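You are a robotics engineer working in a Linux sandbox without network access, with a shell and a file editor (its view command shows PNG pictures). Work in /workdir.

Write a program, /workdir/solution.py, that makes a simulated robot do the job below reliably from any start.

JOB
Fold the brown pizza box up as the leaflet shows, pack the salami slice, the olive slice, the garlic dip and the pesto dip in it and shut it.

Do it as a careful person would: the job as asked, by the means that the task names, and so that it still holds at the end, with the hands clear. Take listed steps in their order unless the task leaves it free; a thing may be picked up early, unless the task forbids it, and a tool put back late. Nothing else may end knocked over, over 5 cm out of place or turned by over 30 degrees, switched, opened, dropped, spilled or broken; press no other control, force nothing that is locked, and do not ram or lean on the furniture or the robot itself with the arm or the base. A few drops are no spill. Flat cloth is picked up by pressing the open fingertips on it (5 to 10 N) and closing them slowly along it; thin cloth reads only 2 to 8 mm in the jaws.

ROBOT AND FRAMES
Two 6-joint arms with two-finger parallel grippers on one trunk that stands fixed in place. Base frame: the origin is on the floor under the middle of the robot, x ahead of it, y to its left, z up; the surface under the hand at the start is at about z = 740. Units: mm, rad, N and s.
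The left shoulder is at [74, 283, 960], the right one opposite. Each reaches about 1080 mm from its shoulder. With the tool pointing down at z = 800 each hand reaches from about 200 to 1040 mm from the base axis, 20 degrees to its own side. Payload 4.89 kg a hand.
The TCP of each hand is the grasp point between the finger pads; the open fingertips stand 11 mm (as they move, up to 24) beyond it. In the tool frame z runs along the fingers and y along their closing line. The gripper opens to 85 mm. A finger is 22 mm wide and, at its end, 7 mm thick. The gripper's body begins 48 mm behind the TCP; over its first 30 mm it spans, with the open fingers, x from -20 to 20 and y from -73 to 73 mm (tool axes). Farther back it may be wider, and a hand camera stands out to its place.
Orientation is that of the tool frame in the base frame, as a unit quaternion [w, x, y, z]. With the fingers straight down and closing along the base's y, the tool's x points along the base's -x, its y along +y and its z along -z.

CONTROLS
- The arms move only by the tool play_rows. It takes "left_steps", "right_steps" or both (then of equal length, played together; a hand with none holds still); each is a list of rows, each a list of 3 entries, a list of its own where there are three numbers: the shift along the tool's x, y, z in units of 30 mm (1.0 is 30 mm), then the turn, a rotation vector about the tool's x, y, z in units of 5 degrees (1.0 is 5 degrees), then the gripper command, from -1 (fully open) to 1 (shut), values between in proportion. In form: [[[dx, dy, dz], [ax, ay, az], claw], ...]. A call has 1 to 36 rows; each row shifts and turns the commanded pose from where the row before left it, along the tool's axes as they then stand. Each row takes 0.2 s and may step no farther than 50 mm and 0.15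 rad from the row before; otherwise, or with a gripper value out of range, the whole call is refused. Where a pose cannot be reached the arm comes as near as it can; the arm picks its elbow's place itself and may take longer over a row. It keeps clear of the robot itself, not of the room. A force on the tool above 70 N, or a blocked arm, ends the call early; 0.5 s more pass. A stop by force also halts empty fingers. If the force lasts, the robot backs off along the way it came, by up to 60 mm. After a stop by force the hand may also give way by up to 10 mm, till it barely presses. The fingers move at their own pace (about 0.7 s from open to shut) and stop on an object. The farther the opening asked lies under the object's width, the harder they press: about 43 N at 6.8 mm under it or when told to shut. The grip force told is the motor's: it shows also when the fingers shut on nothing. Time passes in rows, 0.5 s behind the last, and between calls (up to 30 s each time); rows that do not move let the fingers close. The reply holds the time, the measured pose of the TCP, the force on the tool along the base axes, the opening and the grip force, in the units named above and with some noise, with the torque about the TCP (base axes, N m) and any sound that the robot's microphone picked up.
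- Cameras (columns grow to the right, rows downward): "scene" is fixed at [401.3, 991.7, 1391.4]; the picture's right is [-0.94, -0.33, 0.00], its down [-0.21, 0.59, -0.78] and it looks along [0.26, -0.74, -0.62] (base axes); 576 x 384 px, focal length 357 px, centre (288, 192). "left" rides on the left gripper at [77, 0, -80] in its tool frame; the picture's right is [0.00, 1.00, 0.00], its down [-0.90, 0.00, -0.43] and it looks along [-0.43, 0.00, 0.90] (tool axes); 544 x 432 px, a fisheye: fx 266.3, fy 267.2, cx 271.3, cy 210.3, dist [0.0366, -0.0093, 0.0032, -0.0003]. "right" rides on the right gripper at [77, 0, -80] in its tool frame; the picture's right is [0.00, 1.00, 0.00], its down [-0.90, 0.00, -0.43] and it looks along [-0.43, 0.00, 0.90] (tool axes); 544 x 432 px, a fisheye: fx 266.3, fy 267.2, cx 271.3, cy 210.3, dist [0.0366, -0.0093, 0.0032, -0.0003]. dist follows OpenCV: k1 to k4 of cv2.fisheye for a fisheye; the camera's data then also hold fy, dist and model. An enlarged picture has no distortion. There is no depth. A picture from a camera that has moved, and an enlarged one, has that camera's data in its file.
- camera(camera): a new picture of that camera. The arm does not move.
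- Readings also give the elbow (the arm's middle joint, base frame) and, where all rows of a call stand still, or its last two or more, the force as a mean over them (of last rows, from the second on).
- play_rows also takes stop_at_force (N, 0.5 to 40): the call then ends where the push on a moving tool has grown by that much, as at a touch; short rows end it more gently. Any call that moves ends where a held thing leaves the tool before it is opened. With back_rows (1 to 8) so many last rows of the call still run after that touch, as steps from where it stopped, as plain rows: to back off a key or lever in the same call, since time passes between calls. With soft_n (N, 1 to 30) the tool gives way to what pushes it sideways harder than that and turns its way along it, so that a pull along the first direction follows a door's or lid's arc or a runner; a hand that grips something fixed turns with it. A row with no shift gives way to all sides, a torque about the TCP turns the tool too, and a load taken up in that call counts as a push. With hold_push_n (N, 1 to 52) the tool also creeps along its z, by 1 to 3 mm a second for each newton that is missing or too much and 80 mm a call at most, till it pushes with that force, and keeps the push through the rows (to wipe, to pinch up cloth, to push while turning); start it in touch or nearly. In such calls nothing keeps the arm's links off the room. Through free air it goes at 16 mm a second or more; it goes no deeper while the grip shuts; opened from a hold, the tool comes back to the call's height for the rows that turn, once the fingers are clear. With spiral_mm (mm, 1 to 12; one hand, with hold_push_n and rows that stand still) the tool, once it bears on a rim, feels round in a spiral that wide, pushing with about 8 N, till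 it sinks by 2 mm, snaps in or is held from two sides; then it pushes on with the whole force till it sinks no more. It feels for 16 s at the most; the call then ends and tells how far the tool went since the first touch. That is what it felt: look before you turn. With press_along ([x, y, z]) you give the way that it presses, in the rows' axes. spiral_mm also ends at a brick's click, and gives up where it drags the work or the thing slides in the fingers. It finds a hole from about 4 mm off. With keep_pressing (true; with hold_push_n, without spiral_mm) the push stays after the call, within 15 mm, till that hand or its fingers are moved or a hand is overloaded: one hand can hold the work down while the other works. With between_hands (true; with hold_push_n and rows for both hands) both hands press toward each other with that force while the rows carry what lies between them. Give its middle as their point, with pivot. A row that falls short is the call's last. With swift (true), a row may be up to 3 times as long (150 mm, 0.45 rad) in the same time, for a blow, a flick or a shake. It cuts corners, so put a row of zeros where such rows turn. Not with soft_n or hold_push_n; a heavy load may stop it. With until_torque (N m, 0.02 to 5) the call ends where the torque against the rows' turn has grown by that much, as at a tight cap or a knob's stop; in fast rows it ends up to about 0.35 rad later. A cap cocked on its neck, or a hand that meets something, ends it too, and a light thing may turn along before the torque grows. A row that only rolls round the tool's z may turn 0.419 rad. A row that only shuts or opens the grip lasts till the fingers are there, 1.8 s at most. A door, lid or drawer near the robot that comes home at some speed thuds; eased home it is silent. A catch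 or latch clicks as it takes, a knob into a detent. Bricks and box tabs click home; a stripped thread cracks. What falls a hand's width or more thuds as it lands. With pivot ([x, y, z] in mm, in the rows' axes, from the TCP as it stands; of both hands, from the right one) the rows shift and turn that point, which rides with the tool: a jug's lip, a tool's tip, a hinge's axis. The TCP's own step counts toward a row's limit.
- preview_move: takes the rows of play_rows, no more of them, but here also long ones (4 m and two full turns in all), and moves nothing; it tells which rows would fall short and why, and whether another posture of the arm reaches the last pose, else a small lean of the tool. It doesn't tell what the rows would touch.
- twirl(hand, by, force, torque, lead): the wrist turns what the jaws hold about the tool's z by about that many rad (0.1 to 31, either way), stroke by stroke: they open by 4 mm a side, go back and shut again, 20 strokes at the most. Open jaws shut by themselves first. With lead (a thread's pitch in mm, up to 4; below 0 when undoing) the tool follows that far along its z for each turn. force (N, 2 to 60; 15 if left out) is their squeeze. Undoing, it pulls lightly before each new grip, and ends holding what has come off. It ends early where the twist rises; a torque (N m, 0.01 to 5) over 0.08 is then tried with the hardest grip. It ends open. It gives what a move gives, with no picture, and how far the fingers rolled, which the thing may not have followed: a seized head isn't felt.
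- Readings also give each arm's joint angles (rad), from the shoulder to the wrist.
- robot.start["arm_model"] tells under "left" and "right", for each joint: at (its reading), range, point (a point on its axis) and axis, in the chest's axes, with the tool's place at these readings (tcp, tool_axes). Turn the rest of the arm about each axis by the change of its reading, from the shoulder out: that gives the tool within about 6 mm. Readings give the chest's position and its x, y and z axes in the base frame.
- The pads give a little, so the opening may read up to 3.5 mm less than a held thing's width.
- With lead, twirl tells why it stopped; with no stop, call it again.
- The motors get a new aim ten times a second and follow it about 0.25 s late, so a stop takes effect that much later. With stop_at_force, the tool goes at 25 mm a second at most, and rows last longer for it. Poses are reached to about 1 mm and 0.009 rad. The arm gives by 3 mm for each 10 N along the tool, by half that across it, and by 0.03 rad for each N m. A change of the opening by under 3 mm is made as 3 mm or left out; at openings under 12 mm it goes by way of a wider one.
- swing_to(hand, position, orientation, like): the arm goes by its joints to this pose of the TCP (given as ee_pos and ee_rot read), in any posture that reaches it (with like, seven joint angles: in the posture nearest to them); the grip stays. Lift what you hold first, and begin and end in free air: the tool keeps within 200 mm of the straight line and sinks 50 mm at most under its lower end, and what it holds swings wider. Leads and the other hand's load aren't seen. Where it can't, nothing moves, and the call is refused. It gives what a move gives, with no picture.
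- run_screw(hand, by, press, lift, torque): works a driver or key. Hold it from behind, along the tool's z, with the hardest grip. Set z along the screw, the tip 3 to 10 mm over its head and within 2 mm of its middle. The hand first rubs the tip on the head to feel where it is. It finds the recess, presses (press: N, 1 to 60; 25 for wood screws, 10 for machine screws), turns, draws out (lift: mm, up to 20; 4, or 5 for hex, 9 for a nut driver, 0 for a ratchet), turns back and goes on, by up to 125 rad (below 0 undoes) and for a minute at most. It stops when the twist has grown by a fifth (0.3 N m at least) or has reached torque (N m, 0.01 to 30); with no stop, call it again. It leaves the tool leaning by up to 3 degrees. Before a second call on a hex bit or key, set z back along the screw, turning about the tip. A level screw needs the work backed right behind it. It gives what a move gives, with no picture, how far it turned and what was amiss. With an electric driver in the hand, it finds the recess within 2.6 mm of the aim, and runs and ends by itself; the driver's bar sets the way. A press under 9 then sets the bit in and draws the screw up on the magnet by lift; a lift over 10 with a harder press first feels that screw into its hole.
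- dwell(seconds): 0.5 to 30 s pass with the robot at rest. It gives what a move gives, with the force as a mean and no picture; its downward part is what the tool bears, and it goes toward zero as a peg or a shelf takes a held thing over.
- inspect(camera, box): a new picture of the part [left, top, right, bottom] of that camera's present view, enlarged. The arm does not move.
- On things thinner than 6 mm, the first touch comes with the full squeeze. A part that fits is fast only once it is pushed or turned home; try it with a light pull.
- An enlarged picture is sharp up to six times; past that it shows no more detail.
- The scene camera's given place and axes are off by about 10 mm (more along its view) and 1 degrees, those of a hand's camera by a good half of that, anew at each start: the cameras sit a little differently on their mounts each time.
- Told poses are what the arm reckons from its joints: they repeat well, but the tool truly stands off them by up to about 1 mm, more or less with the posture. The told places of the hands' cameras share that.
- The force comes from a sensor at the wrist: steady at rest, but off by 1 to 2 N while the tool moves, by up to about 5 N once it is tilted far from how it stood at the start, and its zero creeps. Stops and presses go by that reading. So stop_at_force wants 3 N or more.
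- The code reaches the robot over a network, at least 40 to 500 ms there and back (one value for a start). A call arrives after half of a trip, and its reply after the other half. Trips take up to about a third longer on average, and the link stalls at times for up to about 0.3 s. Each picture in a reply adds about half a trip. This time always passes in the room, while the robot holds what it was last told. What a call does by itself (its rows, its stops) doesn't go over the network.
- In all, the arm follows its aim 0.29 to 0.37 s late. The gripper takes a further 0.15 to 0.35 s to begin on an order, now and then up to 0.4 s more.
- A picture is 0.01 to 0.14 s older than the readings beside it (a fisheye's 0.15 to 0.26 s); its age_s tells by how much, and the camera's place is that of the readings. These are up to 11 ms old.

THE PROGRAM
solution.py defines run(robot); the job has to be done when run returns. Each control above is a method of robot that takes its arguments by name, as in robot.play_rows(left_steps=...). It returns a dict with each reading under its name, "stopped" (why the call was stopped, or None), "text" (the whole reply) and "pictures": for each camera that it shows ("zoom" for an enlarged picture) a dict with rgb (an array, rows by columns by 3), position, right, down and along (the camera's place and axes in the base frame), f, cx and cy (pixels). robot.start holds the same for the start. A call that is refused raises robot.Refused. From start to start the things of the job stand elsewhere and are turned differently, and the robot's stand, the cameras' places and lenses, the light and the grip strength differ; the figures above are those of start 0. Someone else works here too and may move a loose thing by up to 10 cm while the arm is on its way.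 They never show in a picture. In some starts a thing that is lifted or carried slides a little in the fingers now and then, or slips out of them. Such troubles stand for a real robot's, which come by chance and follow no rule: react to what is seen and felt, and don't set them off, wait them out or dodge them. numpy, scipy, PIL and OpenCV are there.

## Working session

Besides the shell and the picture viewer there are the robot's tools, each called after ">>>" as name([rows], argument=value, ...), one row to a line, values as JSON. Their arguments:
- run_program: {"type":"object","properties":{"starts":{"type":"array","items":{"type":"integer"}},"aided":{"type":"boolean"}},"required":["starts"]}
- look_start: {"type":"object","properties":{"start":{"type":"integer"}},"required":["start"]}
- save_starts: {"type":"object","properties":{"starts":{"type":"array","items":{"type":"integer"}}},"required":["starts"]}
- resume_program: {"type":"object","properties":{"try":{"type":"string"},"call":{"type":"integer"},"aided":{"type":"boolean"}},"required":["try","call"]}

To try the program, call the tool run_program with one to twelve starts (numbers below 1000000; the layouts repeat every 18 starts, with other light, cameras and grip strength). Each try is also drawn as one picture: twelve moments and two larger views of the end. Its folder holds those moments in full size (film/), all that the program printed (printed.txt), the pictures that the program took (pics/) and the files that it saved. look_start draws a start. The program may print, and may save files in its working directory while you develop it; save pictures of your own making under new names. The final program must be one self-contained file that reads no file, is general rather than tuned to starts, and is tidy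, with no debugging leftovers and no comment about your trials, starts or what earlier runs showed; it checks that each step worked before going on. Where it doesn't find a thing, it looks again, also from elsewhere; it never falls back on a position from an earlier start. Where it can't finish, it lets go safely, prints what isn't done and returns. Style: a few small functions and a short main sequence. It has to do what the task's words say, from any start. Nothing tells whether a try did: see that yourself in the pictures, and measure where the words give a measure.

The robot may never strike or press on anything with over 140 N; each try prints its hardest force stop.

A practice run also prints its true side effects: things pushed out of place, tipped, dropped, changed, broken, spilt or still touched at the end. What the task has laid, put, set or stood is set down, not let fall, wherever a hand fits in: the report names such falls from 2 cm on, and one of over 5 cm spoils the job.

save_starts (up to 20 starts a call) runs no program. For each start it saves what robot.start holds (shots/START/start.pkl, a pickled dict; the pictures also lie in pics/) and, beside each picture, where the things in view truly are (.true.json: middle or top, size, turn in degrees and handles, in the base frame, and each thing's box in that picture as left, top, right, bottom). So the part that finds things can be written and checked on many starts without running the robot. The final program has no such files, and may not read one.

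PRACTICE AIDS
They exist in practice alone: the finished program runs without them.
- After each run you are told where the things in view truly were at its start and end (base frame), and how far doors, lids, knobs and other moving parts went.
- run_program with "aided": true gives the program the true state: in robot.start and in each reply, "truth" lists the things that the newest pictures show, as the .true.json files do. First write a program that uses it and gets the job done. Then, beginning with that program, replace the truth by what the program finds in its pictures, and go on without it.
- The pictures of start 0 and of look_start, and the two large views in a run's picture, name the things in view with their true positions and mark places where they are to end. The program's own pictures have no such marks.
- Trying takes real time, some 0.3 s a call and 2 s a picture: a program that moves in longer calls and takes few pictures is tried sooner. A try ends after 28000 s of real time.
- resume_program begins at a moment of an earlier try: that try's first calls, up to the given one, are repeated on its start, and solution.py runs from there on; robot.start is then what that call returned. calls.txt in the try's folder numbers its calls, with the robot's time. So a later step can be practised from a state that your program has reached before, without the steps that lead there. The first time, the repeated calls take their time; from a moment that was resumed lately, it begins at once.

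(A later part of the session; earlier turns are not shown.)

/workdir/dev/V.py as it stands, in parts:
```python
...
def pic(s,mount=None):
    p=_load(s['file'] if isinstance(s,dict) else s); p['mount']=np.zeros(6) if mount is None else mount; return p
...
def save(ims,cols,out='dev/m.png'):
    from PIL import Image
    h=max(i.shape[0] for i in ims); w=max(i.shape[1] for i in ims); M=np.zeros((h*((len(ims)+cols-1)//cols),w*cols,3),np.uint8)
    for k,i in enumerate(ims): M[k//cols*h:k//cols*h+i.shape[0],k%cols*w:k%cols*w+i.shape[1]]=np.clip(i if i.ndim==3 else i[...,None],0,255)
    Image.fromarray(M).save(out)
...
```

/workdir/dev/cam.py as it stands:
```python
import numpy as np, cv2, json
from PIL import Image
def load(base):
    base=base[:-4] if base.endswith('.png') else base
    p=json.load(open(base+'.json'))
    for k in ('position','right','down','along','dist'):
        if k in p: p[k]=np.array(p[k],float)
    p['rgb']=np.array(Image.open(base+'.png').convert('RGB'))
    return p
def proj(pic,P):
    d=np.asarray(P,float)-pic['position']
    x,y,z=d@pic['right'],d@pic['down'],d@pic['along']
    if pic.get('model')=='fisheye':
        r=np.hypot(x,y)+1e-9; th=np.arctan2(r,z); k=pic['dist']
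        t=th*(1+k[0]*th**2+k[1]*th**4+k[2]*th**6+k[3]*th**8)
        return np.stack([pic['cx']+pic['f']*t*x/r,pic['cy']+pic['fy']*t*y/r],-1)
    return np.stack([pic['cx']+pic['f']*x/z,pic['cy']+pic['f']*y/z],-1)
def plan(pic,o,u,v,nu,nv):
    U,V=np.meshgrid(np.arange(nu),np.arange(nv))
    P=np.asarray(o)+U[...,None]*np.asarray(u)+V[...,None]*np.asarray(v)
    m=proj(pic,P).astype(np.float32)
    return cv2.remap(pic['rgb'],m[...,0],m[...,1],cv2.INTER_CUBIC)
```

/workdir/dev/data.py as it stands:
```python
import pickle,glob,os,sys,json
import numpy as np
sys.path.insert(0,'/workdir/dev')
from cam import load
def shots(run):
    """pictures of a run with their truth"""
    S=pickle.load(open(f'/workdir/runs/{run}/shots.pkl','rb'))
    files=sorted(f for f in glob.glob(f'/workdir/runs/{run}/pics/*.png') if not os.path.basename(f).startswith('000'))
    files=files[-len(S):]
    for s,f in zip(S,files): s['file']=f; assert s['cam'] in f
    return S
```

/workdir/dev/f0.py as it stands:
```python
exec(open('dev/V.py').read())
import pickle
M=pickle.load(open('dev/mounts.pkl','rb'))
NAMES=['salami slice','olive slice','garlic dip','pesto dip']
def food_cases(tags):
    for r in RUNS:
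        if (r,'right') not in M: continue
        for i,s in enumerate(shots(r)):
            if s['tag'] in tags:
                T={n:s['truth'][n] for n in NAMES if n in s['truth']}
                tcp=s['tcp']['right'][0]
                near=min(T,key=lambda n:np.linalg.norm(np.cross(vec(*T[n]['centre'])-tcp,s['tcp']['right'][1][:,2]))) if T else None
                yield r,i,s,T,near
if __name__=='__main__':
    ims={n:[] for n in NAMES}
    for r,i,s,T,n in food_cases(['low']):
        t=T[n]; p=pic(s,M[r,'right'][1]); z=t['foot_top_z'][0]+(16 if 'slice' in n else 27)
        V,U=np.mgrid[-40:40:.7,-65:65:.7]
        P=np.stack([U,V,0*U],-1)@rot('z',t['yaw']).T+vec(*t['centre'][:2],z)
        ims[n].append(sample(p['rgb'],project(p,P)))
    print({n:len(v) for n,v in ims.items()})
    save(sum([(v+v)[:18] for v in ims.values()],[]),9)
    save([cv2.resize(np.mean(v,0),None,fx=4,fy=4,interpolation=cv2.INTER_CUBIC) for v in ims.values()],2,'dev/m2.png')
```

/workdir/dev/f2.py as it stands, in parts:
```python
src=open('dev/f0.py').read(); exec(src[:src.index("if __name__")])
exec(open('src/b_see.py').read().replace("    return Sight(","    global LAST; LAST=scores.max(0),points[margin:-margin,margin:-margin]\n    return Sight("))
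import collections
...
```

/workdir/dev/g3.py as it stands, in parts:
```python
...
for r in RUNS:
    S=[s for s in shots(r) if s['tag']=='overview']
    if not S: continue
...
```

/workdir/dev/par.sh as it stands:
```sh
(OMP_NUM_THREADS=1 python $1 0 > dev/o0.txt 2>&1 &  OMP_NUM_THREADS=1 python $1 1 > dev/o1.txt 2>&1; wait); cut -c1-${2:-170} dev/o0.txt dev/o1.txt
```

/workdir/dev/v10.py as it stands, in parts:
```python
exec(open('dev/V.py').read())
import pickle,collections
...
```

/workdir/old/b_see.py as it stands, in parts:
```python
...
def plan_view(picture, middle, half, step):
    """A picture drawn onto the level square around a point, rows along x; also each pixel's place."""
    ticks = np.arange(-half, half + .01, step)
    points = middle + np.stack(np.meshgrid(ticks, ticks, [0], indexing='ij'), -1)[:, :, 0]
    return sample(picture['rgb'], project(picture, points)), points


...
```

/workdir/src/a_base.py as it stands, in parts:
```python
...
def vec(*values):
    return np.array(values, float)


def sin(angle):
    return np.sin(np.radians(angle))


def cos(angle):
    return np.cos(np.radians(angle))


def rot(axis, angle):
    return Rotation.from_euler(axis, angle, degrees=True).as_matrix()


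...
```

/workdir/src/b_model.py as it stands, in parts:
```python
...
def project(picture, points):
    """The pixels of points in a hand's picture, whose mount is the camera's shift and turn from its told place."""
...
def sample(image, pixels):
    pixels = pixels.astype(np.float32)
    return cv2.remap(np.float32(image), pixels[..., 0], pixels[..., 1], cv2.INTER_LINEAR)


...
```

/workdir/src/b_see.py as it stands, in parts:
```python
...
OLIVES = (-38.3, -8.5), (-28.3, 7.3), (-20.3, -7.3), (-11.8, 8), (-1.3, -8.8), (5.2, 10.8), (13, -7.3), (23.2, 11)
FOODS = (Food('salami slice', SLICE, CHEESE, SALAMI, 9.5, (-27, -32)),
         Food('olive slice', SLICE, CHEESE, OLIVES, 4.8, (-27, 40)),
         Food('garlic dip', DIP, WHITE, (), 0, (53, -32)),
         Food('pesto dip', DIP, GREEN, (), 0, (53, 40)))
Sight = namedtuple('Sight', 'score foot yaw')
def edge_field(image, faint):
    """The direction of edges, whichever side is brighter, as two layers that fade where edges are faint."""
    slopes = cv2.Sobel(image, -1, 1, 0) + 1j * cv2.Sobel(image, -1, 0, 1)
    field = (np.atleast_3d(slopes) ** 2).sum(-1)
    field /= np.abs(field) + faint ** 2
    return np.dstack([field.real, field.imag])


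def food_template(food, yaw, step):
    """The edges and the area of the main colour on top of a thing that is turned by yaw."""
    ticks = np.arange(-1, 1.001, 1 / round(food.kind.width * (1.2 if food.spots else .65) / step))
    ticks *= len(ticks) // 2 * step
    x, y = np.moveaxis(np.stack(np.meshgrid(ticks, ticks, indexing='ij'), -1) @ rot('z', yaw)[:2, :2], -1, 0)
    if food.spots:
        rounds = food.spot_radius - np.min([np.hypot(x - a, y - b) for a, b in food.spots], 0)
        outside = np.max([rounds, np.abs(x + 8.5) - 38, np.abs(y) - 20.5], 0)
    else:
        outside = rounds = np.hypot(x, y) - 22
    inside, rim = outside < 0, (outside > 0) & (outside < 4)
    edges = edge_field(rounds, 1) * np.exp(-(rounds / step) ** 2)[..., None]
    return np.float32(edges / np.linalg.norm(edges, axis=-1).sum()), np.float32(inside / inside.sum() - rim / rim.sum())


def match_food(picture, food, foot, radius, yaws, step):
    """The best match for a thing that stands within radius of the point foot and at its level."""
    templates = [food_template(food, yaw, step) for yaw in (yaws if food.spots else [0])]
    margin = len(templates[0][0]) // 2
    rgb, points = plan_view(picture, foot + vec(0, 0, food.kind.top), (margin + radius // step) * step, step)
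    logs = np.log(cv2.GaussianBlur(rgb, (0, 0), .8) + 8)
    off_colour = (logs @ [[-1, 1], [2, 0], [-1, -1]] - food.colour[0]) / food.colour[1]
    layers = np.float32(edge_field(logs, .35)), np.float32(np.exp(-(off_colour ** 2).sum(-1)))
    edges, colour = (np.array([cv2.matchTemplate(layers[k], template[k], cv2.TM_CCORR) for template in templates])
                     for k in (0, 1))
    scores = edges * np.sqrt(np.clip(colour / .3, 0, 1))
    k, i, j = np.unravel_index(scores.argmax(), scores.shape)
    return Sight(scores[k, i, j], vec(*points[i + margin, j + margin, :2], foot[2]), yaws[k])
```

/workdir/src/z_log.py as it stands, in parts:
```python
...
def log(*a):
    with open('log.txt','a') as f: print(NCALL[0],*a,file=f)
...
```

```bash
cd /workdir; python dev/ls.py 053 4; for s in 19 22; do echo; grep -n "CAL\|EDGE" runs/053_start$s/log.txt | cut -d: -f2 | cut -c1-120; done; awk '$2=="pack"{p=1} p' runs/053_start19/log.txt | head -42 | cut -c1-175 | sed 's/| ([^)]*)//'
```

```text
053_start19 calls 284 fits 22 maxerr [2.9 2.9 0.5] drags 2 crease 4 pinch 5 crease-grip 2 
     128 FIT far back ear True 330 err (2.2 0.9 0.5) dev (-34.0) [330, 320, 301, 292, 292, 295]
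053_start22 calls 257 fits 19 maxerr [2.3 1.9 0.5] drags 2 crease 4 pinch 5 crease-grip 0 Stopped, as the garlic dip is not to be seen. Not done: packing the food, shutting the box

     182 FOOD is_held salami slice 0.28 (642.7 119.5 801.9) err (-16.3 -4.5 6.9) yaw -176 tilt 5
     197 FOOD is_held olive slice 0.08 (758.6 -94.2 802.1) err (7.6 -11.2 52.1) yaw 3 tilt 0
     198 let_go r (13.7 -258.0 87.0) d (0.1 0.1 0.0) F (-0.3 -0.4 -0.8) op 59.2 0.0 | (-2.1 0.5 -0.7) 
     199 let_go r (11.9 -269.0 125.9) d (-0.2 -0.6 0.3) F (-0.6 -0.6 -0.9) op 59.6 0.0 | (-1.8 0.3 -0.3) 

2 CAL 503 True err (-4.2 -2.4 0.2) [ 0.43 -2.6   6.07  0.23 -0.51 -0.27]
8 CAL 1223 True err (0.7 0.4 0.3) [ 3.35  1.78  7.74  0.2  -0.51 -0.27]
8 CAL 1226 True err (0.8 0.4 0.3) [ 3.51  1.8   7.75  0.2  -0.52 -0.3 ]
8 EDGE (652.0 -103.9)
31 CAL 1237 True err (-0.4 -0.1 -0.2) [ 3.94  0.87  0.41 -0.04 -0.34  0.2 ]
31 CAL 1237 True err (-0.3 -0.1 -0.2) [ 4.03  0.88  0.38 -0.04 -0.39  0.27]

2 CAL 541 True err (1.0 -1.8 -0.3) [ 0.06 -1.26  1.98 -0.58 -0.33 -0.16]
8 CAL 1268 True err (0.3 0.1 0.0) [ 0.39 -3.1   0.98 -0.66 -0.21 -0.41]
8 CAL 1268 True err (0.4 0.1 0.1) [ 0.51 -3.31  0.94 -0.69 -0.21 -0.47]
8 EDGE (552.6 -17.6)
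31 CAL 1261 True err (-1.5 0.9 0.3) [ 4.34  2.52 -5.52  0.16  0.35 -0.06]
31 CAL 1255 True err (-1.6 1.0 0.3) [ 4.35  2.55 -5.53  0.17  0.36 -0.1 ]
171 pack l (34.7 250.6 330.0) d (-0.3 0.6 0.0) F (-1.5 1.5 0.6) op 85.1 0.1  
172 search r (-157.2 -293.7 240.0) d (0.2 -0.4 0.0) F (-0.2 0.2 0.0) op 83.2 0.0  
173 FOOD find_food salami slice 0.65 (740.0 -165.1 750.0) err (1.0 -0.1 0.0) yaw 0 tilt 0
174 take r (-132.4 -277.1 66.5) d (0.2 0.2 -0.4) F (-0.2 0.3 -0.3) op 66.4 0.0  
175 FOOD take salami slice 0.65 (740.0 -154.1 740.0) err (1.0 10.9 -10.0) yaw 0 tilt 0
175 FOOD take salami slice 0.59 (739.0 -164.1 750.0) err (-0.0 0.9 0.0) yaw 0 tilt 0
176 take r (-128.7 -266.9 57.6) d (0.0 0.1 0.7) F (-0.5 -0.1 -1.1) op 66.4 0.2  
177 take r (-129.3 -266.8 29.1) d (0.0 0.0 0.0) F (-1.4 0.5 1.0) op 66.4 0.1  TOUCH
178 take r (-129.4 -266.8 33.3) d (-0.1 0.0 1.2) F (-0.8 0.7 1.2) op 45.6 2.2  
179 take r (-129.2 -267.2 94.2) d (0.1 -0.4 0.1) F (-0.3 0.6 -2.1) op 45.1 1.8  
180 is_held r (-129.1 -267.2 94.3) d (0.2 -0.4 0.2) F (-0.2 0.6 -2.0) op 45.1 1.4  
181 FOOD is_held salami slice 0.59 (738.6 -162.5 809.4) err (-0.4 3.5 -0.6) yaw 0 tilt 1
182 put r (-35.1 -42.0 87.9) d (0.0 0.0 0.0) F (-0.9 0.1 -1.0) op 45.1 2.0  stopped in row 11 (right hand): the held thing left the tool; the commanded pose is
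183 put r (-31.7 -31.7 86.6) d (-0.4 0.3 -0.3) F (-0.3 -0.5 -0.3) op 45.1 1.8  
184 is_held r (-31.6 -31.9 86.2) d (-0.4 0.1 -0.7) F (-0.2 -0.8 -0.2) op 45.1 1.7  
185 FOOD is_held salami slice 0.58 (740.3 93.4 801.3) err (-0.7 0.4 4.3) yaw -0 tilt 3
186 put r (-31.3 -32.1 51.9) d (-0.0 -0.1 -0.0) F (-0.8 -0.1 -0.1) op 45.1 2.4  
187 put r (-30.9 -31.6 28.5) d (0.4 0.5 1.6) F (-0.8 0.4 1.9) op 45.6 2.4  
188 put r (-30.8 -31.7 27.6) d (0.5 0.4 0.7) F (-0.8 0.5 0.2) op 54.3 0.1  
189 pack_one r (-30.6 -31.9 67.7) d (0.7 0.2 0.8) F (-1.3 0.3 0.4) op 54.3 0.1  
190 pack_one r (-30.5 -31.8 129.5) d (0.0 0.1 -0.5) F (-0.7 0.3 -1.0) op 54.3 0.1  
191 search r (9.3 -20.0 170.0) d (-0.7 0.0 0.0) F (-0.8 -0.6 -0.4) op 85.1 0.0  
192 FOOD is_packed salami slice 0.70 (741.6 92.9 743.0) err (-0.4 -0.1 0.0) yaw -1 tilt 0
193 search r (-157.0 -294.0 240.7) d (0.3 -0.6 0.7) F (0.1 0.1 0.2) op 85.1 0.1  
194 FOOD find_food olive slice 0.60 (820.0 -175.1 750.0) err (-1.0 -1.1 0.0) yaw 0 tilt 0
195 take r (-61.5 -314.5 66.3) d (-0.2 0.4 -0.6) F (-0.1 0.0 -0.8) op 65.2 0.0  
196 FOOD take olive slice 0.63 (822.0 -163.1 740.0) err (1.0 10.9 -10.0) yaw 0 tilt 0
196 FOOD take olive slice 0.70 (820.0 -173.1 750.0) err (-1.0 0.9 0.0) yaw 0 tilt 0
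197 take r (-60.4 -312.8 67.5) d (0.2 0.2 0.6) F (-0.7 -0.1 -1.0) op 65.2 0.0  
198 take r (-60.6 -312.5 35.7) d (-0.2 0.3 0.2) F (0.6 0.6 -0.7) op 65.2 0.0  
199 take r (-60.4 -313.2 35.1) d (0.1 -0.2 0.2) F (0.3 0.7 1.6) op 45.1 2.0  
200 take r (-61.1 -312.4 86.2) d (-0.5 0.6 -0.7) F (0.1 0.6 -1.8) op 45.1 1.3  
201 is_held r (-60.9 -312.5 86.2) d (-0.4 0.5 -0.7) F (-0.3 0.7 -1.9) op 45.1 1.9  
202 FOOD is_held olive slice 0.48 (819.4 -173.8 801.3) err (-0.6 -0.8 0.3) yaw 0 tilt 0
203 put r (-31.0 39.8 86.8) d (0.3 -0.2 -0.1) F (-0.6 -0.3 -0.8) op 45.1 1.5  
204 is_held r (-31.1 39.9 86.6) d (0.2 -0.1 -0.3) F (-0.7 -0.5 -0.6) op 45.1 2.0  
205 FOOD is_held olive slice 0.56 (726.5 164.7 801.7) err (-0.5 -0.3 0.7) yaw -0 tilt 0
206 put r (-30.6 40.0 52.0) d (0.7 -0.0 0.1) F (-0.4 -0.2 -1.1) op 45.1 1.9  
207 put r (-31.3 39.9 27.6) d (-0.7 -0.1 0.6) F (-1.0 -0.1 2.2) op 45.1 2.5  
208 put r (-31.3 39.8 27.2) d (-0.7 -0.2 0.2) F (-1.0 -0.3 -0.2) op 54.0 0.1  
209 pack_one r (-31.3 40.0 67.0) d (-0.8 -0.0 0.0) F (-1.0 -0.3 -0.9) op 54.0 0.1  
210 pack_one r (-30.8 40.0 130.3) d (0.5 0.0 0.3) F (-0.5 -0.5 -1.1) op 54.0 0.0  
```

```bash
cd /workdir; awk '$2=="pack"{p=1} p' runs/053_start22/log.txt | head -24 | cut -c1-215 | sed 's/| ([^)]*)//'
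```

```text
169 pack l (34.3 249.2 330.4) d (-0.7 -0.8 0.4) F (-1.4 -0.0 -0.5) op 84.8 0.0  
170 search r (-136.6 -303.3 240.3) d (0.1 0.2 0.3) F (0.7 0.6 -0.1) op 85.3 0.1  
171 FOOD find_food salami slice 0.64 (834.6 -81.3 750.0) err (0.6 -12.3 0.0) yaw -178 tilt 0
172 take r (92.1 -282.6 66.6) d (0.4 0.3 -0.3) F (-0.5 -1.2 -0.3) op 66.4 0.0  
173 FOOD take salami slice 0.55 (833.6 -71.3 740.0) err (-0.4 -2.3 -10.0) yaw -178 tilt 0
173 FOOD take salami slice 0.60 (835.6 -79.3 750.0) err (1.6 -10.3 0.0) yaw 179 tilt 0
174 take r (92.9 -281.2 67.8) d (-0.1 -0.0 0.9) F (-0.6 -1.2 -0.5) op 66.4 0.1  
175 take r (93.3 -281.3 35.3) d (0.4 -0.0 -0.5) F (-0.3 -0.4 -0.6) op 66.4 0.0  
176 take r (93.3 -281.5 34.6) d (0.2 -0.2 -0.3) F (-0.4 -0.3 0.6) op 45.1 2.1  
177 take r (92.8 -281.2 86.4) d (-0.2 0.0 -0.5) F (-0.1 -1.1 -1.1) op 45.1 2.0  
178 is_held r (92.8 -281.2 86.3) d (-0.2 0.0 -0.6) F (-0.5 -0.8 -1.0) op 45.1 2.1  
179 FOOD is_held salami slice 0.49 (834.4 -82.4 801.4) err (0.4 -13.4 1.4) yaw -176 tilt 1
180 put r (-31.6 -31.5 86.0) d (-0.3 0.5 -0.9) F (0.1 -0.3 -0.3) op 44.7 2.3  
181 is_held r (-31.5 -31.6 86.8) d (-0.3 0.4 -0.1) F (0.7 -0.9 -0.8) op 44.7 1.2  
182 FOOD is_held salami slice 0.28 (642.7 119.5 801.9) err (-16.3 -4.5 6.9) yaw -176 tilt 5
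183 pack_one r (-31.2 -31.7 126.3) d (0.3 -0.1 -0.5) F (0.8 -1.1 -1.2) op 44.7 2.0  
184 pack_one r (-31.1 -31.6 129.9) d (0.1 0.1 -0.1) F (0.7 -0.4 -0.7) op 44.7 2.2  
185 search r (10.1 -20.1 170.6) d (0.1 -0.1 0.6) F (0.3 -0.3 -0.6) op 84.8 0.1  heard: thud
186 FOOD is_packed salami slice 0.60 (683.6 140.7 743.0) err (0.6 0.7 0.0) yaw -1 tilt 0
187 search r (-137.0 -302.9 239.3) d (-0.3 0.5 -0.7) F (0.5 -0.1 -0.3) op 84.8 0.0  
188 FOOD find_food olive slice 0.65 (752.6 -79.3 750.0) err (-0.4 1.7 0.0) yaw -2 tilt 0
189 take r (14.3 -258.0 67.1) d (0.7 -0.8 0.2) F (-0.2 -0.9 -0.2) op 68.0 0.1  
190 FOOD take olive slice 0.65 (751.6 -71.3 740.0) err (-1.4 9.7 -10.0) yaw 1 tilt 0
190 FOOD take olive slice 0.71 (752.6 -80.3 750.0) err (-0.4 0.7 0.0) yaw 1 tilt 0
```

```bash
cd /workdir; python dev/f0.py; cat dev/f4.py | head -30
```

```text
{'salami slice': 18, 'olive slice': 19, 'garlic dip': 19, 'pesto dip': 18}
src=open('dev/f0.py').read(); exec(src[:src.index("if __name__")])
import collections
F={f.name:f for f in FOODS}
D=collections.defaultdict(list)
for r,i,s,T,n in food_cases(['food','low','lifted','over','packed','full']):
    p=pic(s,M[r,s['cam']][1])
    for n in ([n] if s['tag'] not in ('packed','full') else [k for k in T if T[k]['foot_top_z'][0]<746]):
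        t=T[n]; foot=vec(*t['centre'][:2],t['foot_top_z'][0])
        g=match_food(p,F[n],foot+[3.3,-2.6,0],14,t['yaw']+np.arange(-6,7,2),1)
        o=max(match_food(p,f,foot,20,t['yaw']+np.r_[-8:9:4,172:189:4],1).score for f in FOODS if f.name!=n and f.kind==F[n].kind)
        D[s['tag'],n].append([g.score,o,*np.abs(g.foot-foot)[:2]])
for k in sorted(D): v=np.array(D[k]); print(k,len(v),'true',np.sort(v[:,0])[[0,1,2,len(v)//2]],'other',np.sort(v[:,1])[-2:],'err',np.sort(v[:,2:].max(1))[-2:])
```

View /workdir/dev/m2.png

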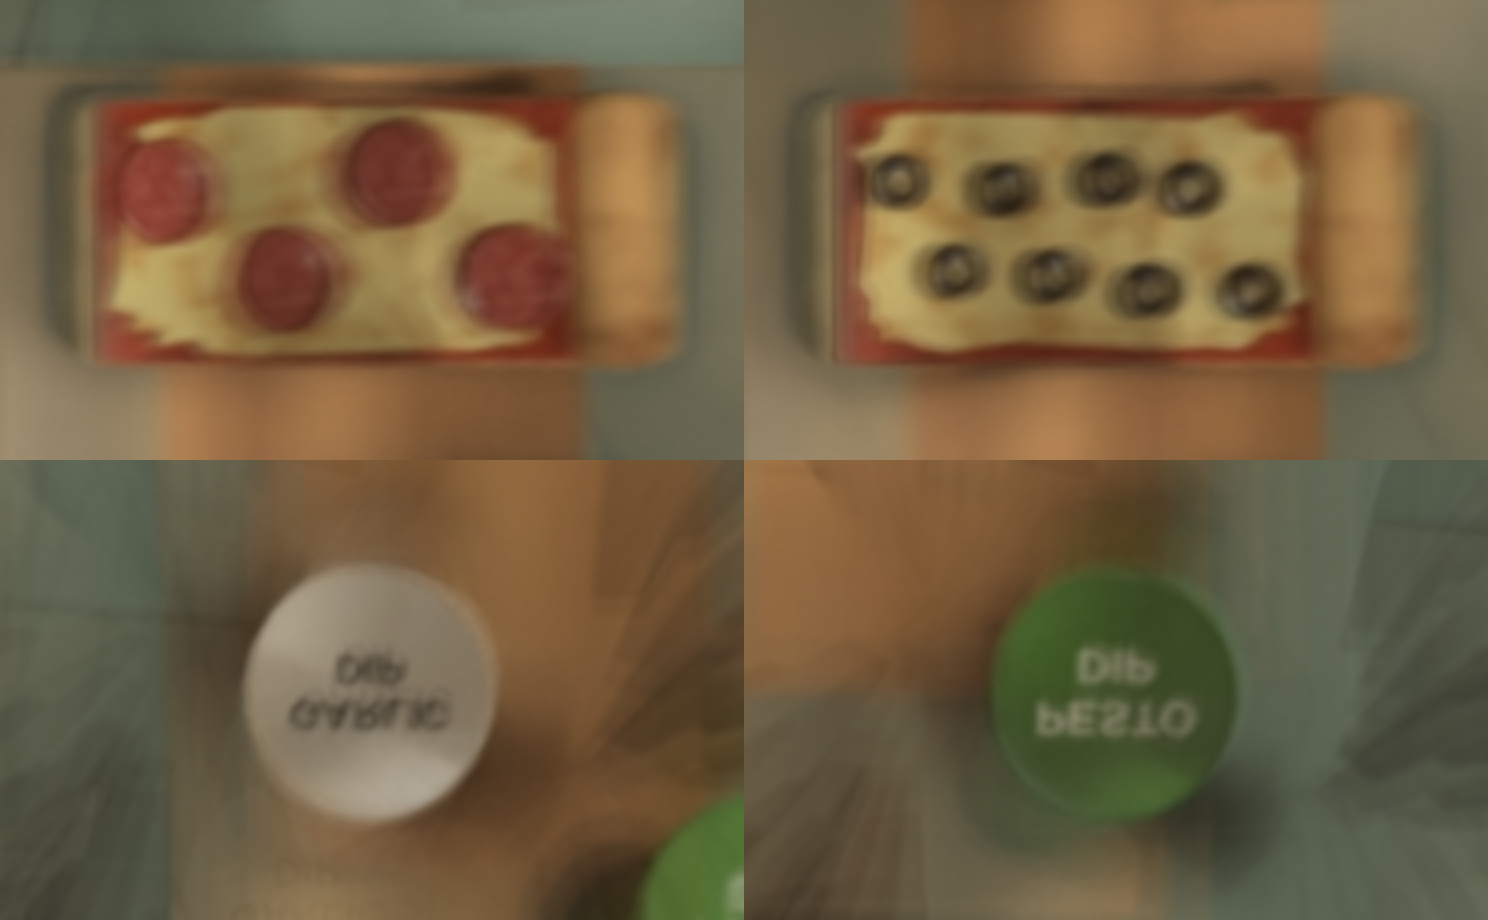

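```bash
cd /workdir; cat > dev/f5.py <<'E'
src=open('dev/f0.py').read(); exec(src[:src.index("if __name__")])
import collections
F={f.name:f for f in FOODS}
C=[]
for r,i,s,T,n in food_cases(['overview','food','low','lifted','packed']):
    p=pic(s,M[r,s['cam']][1])
    for n in ([n] if s['tag'] in ('food','low','lifted') else [k for k in T if s['tag']=='overview' or T[k]['foot_top_z'][0]<746]):
        if 'slice' not in n or T[n]['tilt']>3: continue
        t=T[n]; foot=vec(*t['centre'][:2],t['foot_top_z'][0]); u=vec(cos(t['yaw']),sin(t['yaw']),0)
        a=match_food(p,F[n],foot,5,t['yaw']+np.arange(-3,4,3),1); b=match_food(p,F[n],foot-13*u,5,t['yaw']+180+np.arange(-3,4,3),1)
        if a.score<.35: continue
        V,U=np.mgrid[-35:35.1:1,-65:65.1:1]
        im=[sample(p['rgb'],project(p,np.stack([U,V,0*U],-1)@rot('z',g.yaw).T+g.foot+[0,0,17.5])) for g in (a,b)]
        C.append((s['tag'],n,r,a.score,b.score,*im))
pickle.dump(C,open('dev/flip.pkl','wb')); print(len(C))
L=[c for c in C if c[0]=='low'][::2][:16]+[c for c in C if c[0]=='overview'][::4][:16]+[c for c in C if c[0]=='packed'][::6][:8]
save([cv2.resize(c[5],None,fx=1.5,fy=1.5) for c in L],8)
E
python dev/f5.py
```

```text
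294
```

View /workdir/dev/m.png

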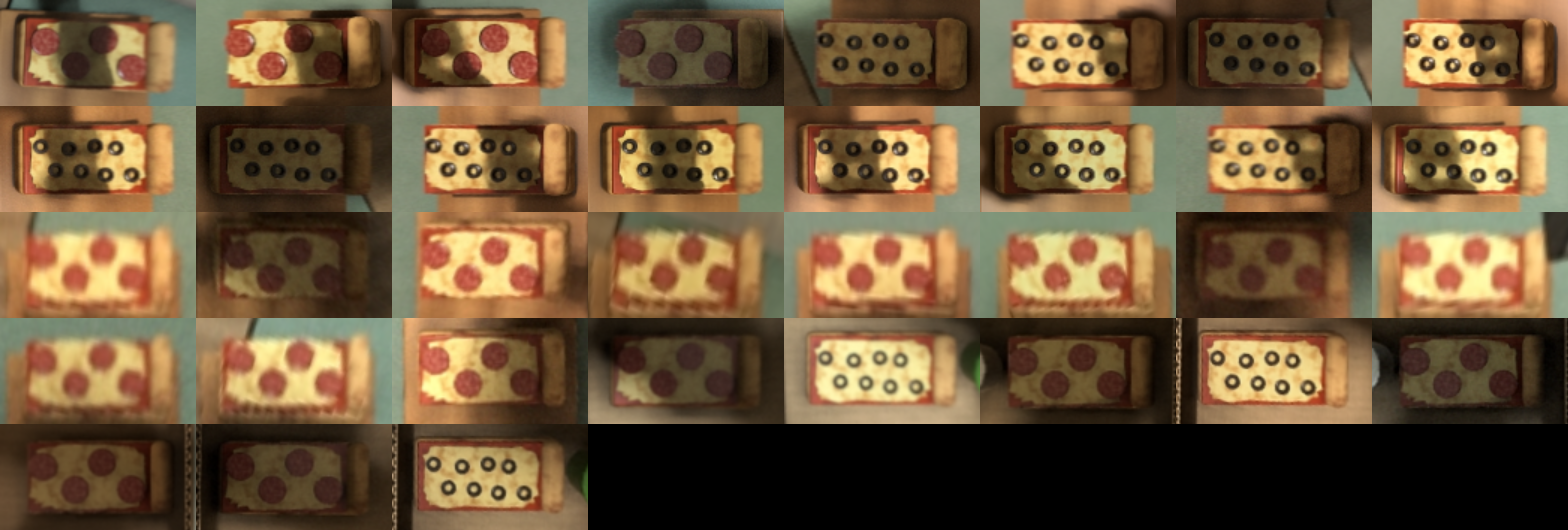

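```bash
cd /workdir; cat > dev/f6.py <<'E'
exec(open('dev/V.py').read())
import pickle,collections
C=pickle.load(open('dev/flip.pkl','rb'))
V,U=np.mgrid[-35:35.1:1,-65:65.1:1]
band=(U>=38)&(U<=47)&(np.abs(V)<=19)
chroma=lambda im:np.log(cv2.GaussianBlur(im,(0,0),.8)+8)@[[-1,1],[2,0],[-1,-1]]
v=np.array([chroma(c[5])[band].mean(0) for c in C]); print('crust',v.mean(0),v.std(0),v.min(0),v.max(0))
w=np.array([chroma(c[6])[band].mean(0) for c in C]); print('other',w.mean(0),w.std(0))
def feats(im):
    ch=chroma(im); col=np.exp(-(((ch-v.mean(0))/[.15,.45])**2).sum(-1))
    logs=np.log(cv2.GaussianBlur(im,(0,0),.8)+8); e=edge_field(logs,.35)[...,0]
    sides=-e[(np.abs(np.abs(V)-24)<=1.5)&(U>=37)&(U<=47)].mean()
    end=e[(np.abs(U-51)<=2)&(np.abs(V)<18)].mean()
    rough=np.linalg.norm(edge_field(logs,.35),axis=-1)[band].mean()
    lum=logs.mean(-1); rel=lum[band].mean()-lum[(U>10)&(U<30)&(np.abs(V)<18)].mean()
    rim=(U>=37)&(U<=47)&(np.abs(V)>=27)&(np.abs(V)<=31)
    return [col[band].mean(),col[band].mean()-col[rim].mean(),sides,end,-rough,rel,lum[band].mean()-lum[rim].mean()]
D=collections.defaultdict(list)
for c in C: D[c[0]].append([c[3]-c[4],*np.subtract(feats(c[5]),feats(c[6]))])
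print('score colour col-rim sides end -rough rel lum-rim')
for k,d in D.items(): d=np.array(d); print(k,len(d),'wrong',(d<=0).sum(0),'\n   mean/sd',d.mean(0)/d.std(0),'\n   min',d.min(0),'\n   mean',d.mean(0))
pickle.dump(dict(D),open('dev/flipD.pkl','wb'))
E
python dev/f6.py
```

```text
crust [0.2  0.79] [0.05 0.17] [-0.  0.] [0.3  1.08]
other [0.14 0.5 ] [0.09 0.3 ]
score colour col-rim sides end -rough rel lum-rim
food 50 wrong [ 0  2  7  0  5 31 11 14] 
   mean/sd [ 1.94  2.29  1.22  2.85  1.29 -0.37  0.72  0.8 ] 
   min [ 0.01 -0.18 -0.17  0.01 -0.3  -0.57 -0.4  -0.38] 
   mean [ 0.21  0.48  0.22  0.68  0.37 -0.05  0.27  0.25]
low 37 wrong [ 0  0  1  0  5 13  7  2] 
   mean/sd [1.39 1.73 3.1  2.99 0.81 0.   1.06 1.55] 
   min [ 0.01  0.03 -0.03  0.18 -0.76 -0.79 -0.39 -0.15] 
   mean [0.18 0.48 0.54 0.53 0.3  0.   0.37 0.42]
lifted 37 wrong [ 1  4  2 10  4 19 11 18] 
   mean/sd [ 1.33  1.14  1.5   0.52  1.33 -0.21  0.49  0.11] 
   min [-0.   -0.07 -0.28 -0.83 -0.31 -0.6  -0.86 -1.04] 
   mean [ 0.12  0.31  0.36  0.2   0.41 -0.07  0.33  0.06]
packed 127 wrong [ 0 21 15 16 24 73 34 17] 
   mean/sd [ 1.38  0.93  1.15  1.23  0.88 -0.32  0.54  1.21] 
   min [ 0.03 -0.77 -0.27 -0.53 -0.83 -0.78 -2.5  -0.62] 
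   mean [ 0.16  0.36  0.29  0.46  0.39 -0.13  0.58  0.43]
overview 43 wrong [ 0  4  6  0  8 26  1  0] 
   mean/sd [ 1.44  1.36  1.07  3.18  1.1  -0.27  1.48  2.37] 
   min [ 0.03 -0.14 -0.24  0.26 -0.23 -0.46 -0.04  0.14] 
   mean [ 0.15  0.36  0.25  0.58  0.31 -0.04  0.33  0.37]
```

```bash
cd /workdir; python - <<'E'
s=open('src/b_see.py').read()
i=s.index('def food_template')
s=s[:i]+'''def food_template(food, yaw, step):
    """The edges and the area of the main colour on top of a thing that is turned by yaw."""
    ticks = np.arange(-1, 1.001, 1 / round(food.kind.width * (1.2 if food.spots else .65) / step))
    ticks *= len(ticks) // 2 * step
    x, y = np.moveaxis(np.stack(np.meshgrid(ticks, ticks, indexing='ij'), -1) @ rot('z', yaw)[:2, :2], -1, 0)

    def edges_of(distance):
        return edge_field(distance, 1) * np.exp(-(distance / step) ** 2)[..., None]

    if food.spots:
        spots = food.spot_radius - np.min([np.hypot(x - a, y - b) for a, b in food.spots], 0)
        outside = np.max([spots, np.abs(x + 8.5) - 38, np.abs(y) - 20.5], 0)
        crust = (x > 36) * (x < 48) * W1, (np.abs(y) < 20) * W2
        edges = edges_of(spots) + edges_of(np.abs(y) - 24) * crust[0][..., None] + edges_of(x - 51) * crust[1][..., None]
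    else:
        outside = np.hypot(x, y) - 22
        edges = edges_of(outside)
    inside, rim = outside < 0, (outside > 0) & (outside < 4)
    return np.float32(edges / np.linalg.norm(edges, axis=-1).sum()), np.float32(inside / inside.sum() - rim / rim.sum())


def match_food(pictures, food, foot, radius, yaws, step):
    """The match that all pictures agree on best, for a thing within radius of the point foot and at its level."""
    templates = [food_template(food, yaw, step) for yaw in (yaws if food.spots else [0])]
    margin, scores = len(templates[0][0]) // 2, 0
    for picture in pictures:
        rgb, points = plan_view(picture, foot + vec(0, 0, food.kind.top), (margin + radius // step) * step, step)
        logs = np.log(cv2.GaussianBlur(rgb, (0, 0), .8) + 8)
        off_colour = (logs @ [[-1, 1], [2, 0], [-1, -1]] - food.colour[0]) / food.colour[1]
        layers = np.float32(edge_field(logs, .35)), np.float32(np.exp(-(off_colour ** 2).sum(-1)))
        edges, colour = (np.array([cv2.matchTemplate(layers[k], template[k], cv2.TM_CCORR) for template in templates])
                         for k in (0, 1))
        scores += edges * np.sqrt(np.clip(colour / .3, 0, 1)) / len(pictures)
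    k, i, j = np.unravel_index(scores.argmax(), scores.shape)
    return Sight(scores[k, i, j], vec(*points[i + margin, j + margin, :2], foot[2]), yaws[k])
'''
open('src/b_see.py','w').write(s)
E
cat > dev/f7.py <<'E'
src=open('dev/f0.py').read(); exec(src[:src.index("if __name__")])
import collections
F={f.name:f for f in FOODS}
C=[]; prev=None
for r,i,s,T,n in food_cases(['food','low','packed']):
    p=pic(s,M[r,s['cam']][1])
    if s['tag']=='food': prev=p; continue
    for n in ([n] if s['tag']=='low' else [k for k in T if T[k]['foot_top_z'][0]<746][-1:]):
        t=T[n]
        if t['tilt']<3: C.append((s['tag'],n,r,t,[prev,p] if s['tag']=='low' else [p]))
for W1,W2 in [(0,0),(2,0),(2,1),(3,1),(4,1)][int(sys.argv[1])::2]:
    D=collections.defaultdict(list)
    for tag,n,r,t,ps in C:
        if 'dip' in n and W1: continue
        foot=vec(*t['centre'][:2],t['foot_top_z'][0]); u=vec(cos(t['yaw']),sin(t['yaw']),0); Y=t['yaw']+np.arange(-3,4,3)
        a=match_food(ps,F[n],foot+[.3,-.4,0],8,Y,1); b=match_food(ps,F[n],foot-13*u,5,Y+180,1); c=match_food(ps,F[n],foot-[0,0,10],14,Y,1); d=match_food(ps,F[n],foot+[0,0,10],14,Y,1)
        D[tag,n].append([a.score,a.score-b.score,a.score-c.score,a.score-d.score,-np.abs(a.foot-foot).max()])
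    for k in sorted(D): v=np.sort(np.array(D[k]),0); print(W1,W2,k,len(v),'score',v[:2,0],'flip',v[:3,1],'lower',v[:2,2],'higher',v[:2,3],'err',v[:2,4])
E
bash dev/par.sh dev/f7.py 170
```

```text
0 0 ('low', 'garlic dip') 19 score [0.   0.71] flip [0.   0.52 0.58] lower [-0.   0.2] higher [-0.07  0.22] err [-8.4 -2.3]
0 0 ('low', 'olive slice') 19 score [0.64 0.64] flip [0.19 0.19 0.22] lower [0.24 0.26] higher [0.32 0.33] err [-3.4 -2.4]
0 0 ('low', 'pesto dip') 18 score [0.63 0.65] flip [0.52 0.52 0.56] lower [0.11 0.19] higher [0.2  0.29] err [-2.4 -2.3]
0 0 ('low', 'salami slice') 18 score [0.55 0.56] flip [0.01 0.02 0.03] lower [0.17 0.19] higher [0.25 0.27] err [-1.7 -1.6]
0 0 ('packed', 'garlic dip') 18 score [0.93 0.95] flip [0.59 0.61 0.63] lower [0.04 0.04] higher [0.01 0.02] err [-2.3 -2.3]
0 0 ('packed', 'olive slice') 19 score [0.8  0.81] flip [0.26 0.28 0.28] lower [-0.05 -0.03] higher [0.16 0.17] err [-2.3 -2.3]
0 0 ('packed', 'pesto dip') 18 score [0.72 0.72] flip [0.45 0.48 0.6 ] lower [0.03 0.04] higher [0.01 0.07] err [-2.3 -2.3]
0 0 ('packed', 'salami slice') 18 score [0.62 0.62] flip [0.03 0.04 0.06] lower [-0.13 -0.12] higher [0.12 0.13] err [-3.3 -2.3]
2 1 ('low', 'olive slice') 19 score [0.61 0.62] flip [0.22 0.22 0.22] lower [0.24 0.24] higher [0.32 0.34] err [-3.4 -2.4]
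2 1 ('low', 'salami slice') 18 score [0.55 0.55] flip [0.06 0.1  0.1 ] lower [0.16 0.2 ] higher [0.2  0.26] err [-1.6 -1.6]
2 1 ('packed', 'olive slice') 19 score [0.64 0.66] flip [0.2  0.24 0.25] lower [-0.09 -0.07] higher [0.12 0.15] err [-2.3 -2.3]
2 1 ('packed', 'salami slice') 18 score [0.54 0.54] flip [-0.06  0.04  0.06] lower [-0.13 -0.13] higher [0.1  0.15] err [-3.3 -2.3]
4 1 ('low', 'olive slice') 19 score [0.59 0.6 ] flip [0.25 0.25 0.26] lower [0.24 0.24] higher [0.32 0.32] err [-3.4 -2.4]
4 1 ('low', 'salami slice') 18 score [0.53 0.55] flip [0.11 0.13 0.15] lower [0.16 0.19] higher [0.18 0.25] err [-2.6 -1.7]
4 1 ('packed', 'olive slice') 19 score [0.59 0.61] flip [0.22 0.26 0.27] lower [-0.09 -0.08] higher [0.11 0.13] err [-2.3 -2.3]
4 1 ('packed', 'salami slice') 18 score [0.48 0.5 ] flip [-0.1   0.06  0.06] lower [-0.13 -0.12] higher [0.08 0.14] err [-3.3 -2.3]
2 0 ('low', 'olive slice') 19 score [0.61 0.62] flip [0.23 0.24 0.25] lower [0.26 0.27] higher [0.33 0.34] err [-3.4 -2.4]
2 0 ('low', 'salami slice') 18 score [0.53 0.55] flip [0.08 0.09 0.1 ] lower [0.18 0.18] higher [0.24 0.3 ] err [-1.6 -1.6]
2 0 ('packed', 'olive slice') 19 score [0.72 0.72] flip [0.25 0.27 0.28] lower [-0.08 -0.03] higher [0.15 0.18] err [-2.3 -2.3]
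2 0 ('packed', 'salami slice') 18 score [0.56 0.58] flip [-0.02  0.05  0.06] lower [-0.14 -0.11] higher [0.11 0.12] err [-2.3 -2.3]
3 1 ('low', 'olive slice') 19 score [0.6  0.61] flip [0.23 0.24 0.24] lower [0.24 0.25] higher [0.33 0.33] err [-3.4 -2.4]
3 1 ('low', 'salami slice') 18 score [0.54 0.55] flip [0.09 0.12 0.13] lower [0.16 0.19] higher [0.19 0.25] err [-1.6 -1.6]
3 1 ('packed', 'olive slice') 19 score [0.61 0.63] flip [0.23 0.24 0.26] lower [-0.09 -0.07] higher [0.11 0.14] err [-2.3 -2.3]
3 1 ('packed', 'salami slice') 18 score [0.51 0.52] flip [-0.08  0.05  0.06] lower [-0.13 -0.12] higher [0.09 0.14] err [-3.3 -2.3]
```

```bash
cd /workdir; cat > dev/f8.py <<'E'
src=open('dev/f0.py').read(); exec(src[:src.index("if __name__")])
from scipy.optimize import minimize
W1,W2=3,0
F={f.name:f for f in FOODS}
V,U=np.mgrid[-32:32.1:.5,-60:60.1:.5]
A={}
for r,i,s,T,n in food_cases(['food','low','packed']):
    p=pic(s,M[r,s['cam']][1])
    for n in ([n] if s['tag']!='packed' else [k for k in T if T[k]['foot_top_z'][0]<746]):
        t=T[n]
        if 'slice' not in n or t['tilt']>2: continue
        foot=vec(*t['centre'][:2],t['foot_top_z'][0]); g=match_food([p],F[n],foot,5,t['yaw']+np.arange(-2,3,1),1)
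        if g.score<.45: continue
        im=sample(p['rgb'],project(p,np.stack([U,V,0*U],-1)@rot('z',g.yaw).T+g.foot+[0,0,17.5]))
        A.setdefault((n,s['tag']),[]).append((im/im[30:100,40:160].mean()*130,(g.foot-foot)@rot('z',g.yaw)))
ims=[]
for k in sorted(A):
    im=np.mean([a[0] for a in A[k]],0); ims.append(cv2.resize(im,None,fx=2,fy=2)); L=np.log(im+8); out=[]
    for a,b in F[k[0]].spots:
        def cost(q):
            t=np.linspace(0,6.28,60); ring=lambda R:sample(L,np.stack([(q[0]+R*np.cos(t)+60)*2,(q[1]+R*np.sin(t)+32)*2],-1)[None])
            d=(ring(q[2]+.7)-ring(q[2]-.7))[0,:,1]; return -np.sqrt(np.abs(d)+.01).mean()
        out.append(min((minimize(cost,[a,b,F[k[0]].spot_radius],method='Powell',options=dict(direc=np.eye(3)*.3)) for _ in range(1)),key=lambda r:r.fun).x)
    print(k,len(A[k]),'offset',np.mean([a[1] for a in A[k]],0),np.std([a[1] for a in A[k]],0),np.round(out,1).tolist() if 'sal' in k[0] else '')
save(ims,3)
E
python dev/f8.py
```

```text
('olive slice', 'food') 34 offset [ 0.2  -0.35  0.  ] [1.12 1.05 0.  ] 
('olive slice', 'low') 19 offset [-0.26 -0.3   0.  ] [1.01 0.63 0.  ] 
('olive slice', 'packed') 55 offset [ 0.12 -0.36  0.  ] [1.26 0.8  0.  ] 
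('salami slice', 'food') 16 offset [-0.26 -0.67  0.  ] [0.87 0.96 0.  ] [[-36.4, -6.6, 9.6], [-14.7, 8.5, 9.3], [3.1, -9.7, 9.2], [22.6, 7.8, 9.1]]
('salami slice', 'low') 18 offset [ 0.15 -0.15  0.  ] [1.28 0.62 0.  ] [[-35.6, -6.8, 9.4], [-15.0, 8.5, 9.5], [2.7, -9.7, 9.6], [24.5, 8.2, 9.6]]
('salami slice', 'packed') 72 offset [-0.06 -0.28  0.  ] [1.35 0.86 0.  ] [[-35.9, -6.7, 9.4], [-14.8, 8.6, 9.4], [3.0, -9.7, 9.4], [22.5, 8.3, 9.4]]
```

View /workdir/dev/m.png

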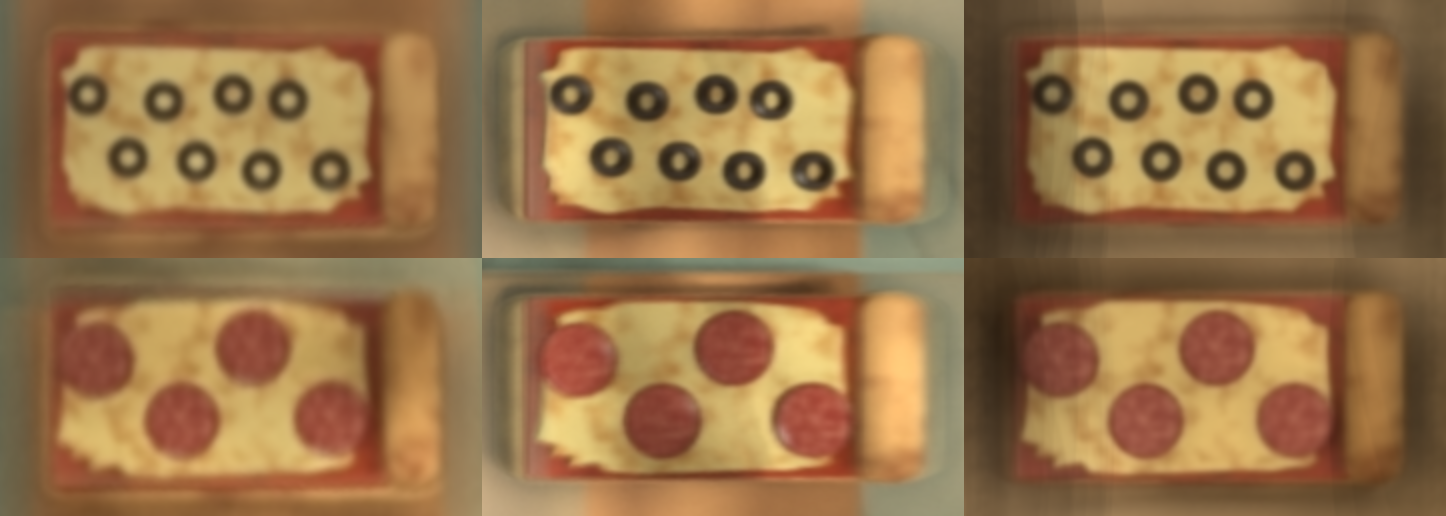

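```bash
cd /workdir; sed -i 's/^SALAMI = .*/SALAMI = (-35.8, -6.7), (-14.8, 8.5), (3, -9.7), (22.7, 8.1)/; s/SALAMI, 9.5/SALAMI, 9.4/' src/b_see.py; sed -i 's/for W1,W2 in .*:/for W1,W2 in [(0,0),(2,0),(3,0),(2,1)][int(sys.argv[1])::2]:/; s/if .dip. in n and W1: continue/if "salami" not in n: continue/' dev/f7.py; bash dev/par.sh dev/f7.py 170
```

```text
0 0 ('low', 'salami slice') 18 score [0.65 0.65] flip [0.05 0.07 0.08] lower [0.27 0.28] higher [0.31 0.34] err [-1.6 -1.6]
0 0 ('packed', 'salami slice') 18 score [0.73 0.74] flip [0.08 0.09 0.1 ] lower [-0.02 -0.  ] higher [0.08 0.09] err [-2.3 -2.3]
3 0 ('low', 'salami slice') 18 score [0.59 0.62] flip [0.15 0.16 0.17] lower [0.24 0.25] higher [0.29 0.35] err [-1.6 -1.4]
3 0 ('packed', 'salami slice') 18 score [0.6  0.65] flip [0.01 0.09 0.1 ] lower [-0.03 -0.  ] higher [0.06 0.08] err [-2.3 -2.3]
2 0 ('low', 'salami slice') 18 score [0.61 0.63] flip [0.12 0.14 0.14] lower [0.25 0.26] higher [0.3  0.35] err [-1.6 -1.4]
2 0 ('packed', 'salami slice') 18 score [0.65 0.69] flip [0.04 0.1  0.1 ] lower [-0.03  0.01] higher [0.08 0.08] err [-2.3 -2.3]
2 1 ('low', 'salami slice') 18 score [0.62 0.62] flip [0.13 0.14 0.15] lower [0.24 0.27] higher [0.29 0.35] err [-1.6 -1.6]
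2 1 ('packed', 'salami slice') 18 score [0.62 0.64] flip [0.   0.09 0.1 ] lower [-0.03 -0.01] higher [0.09 0.13] err [-3.3 -2.3]
```

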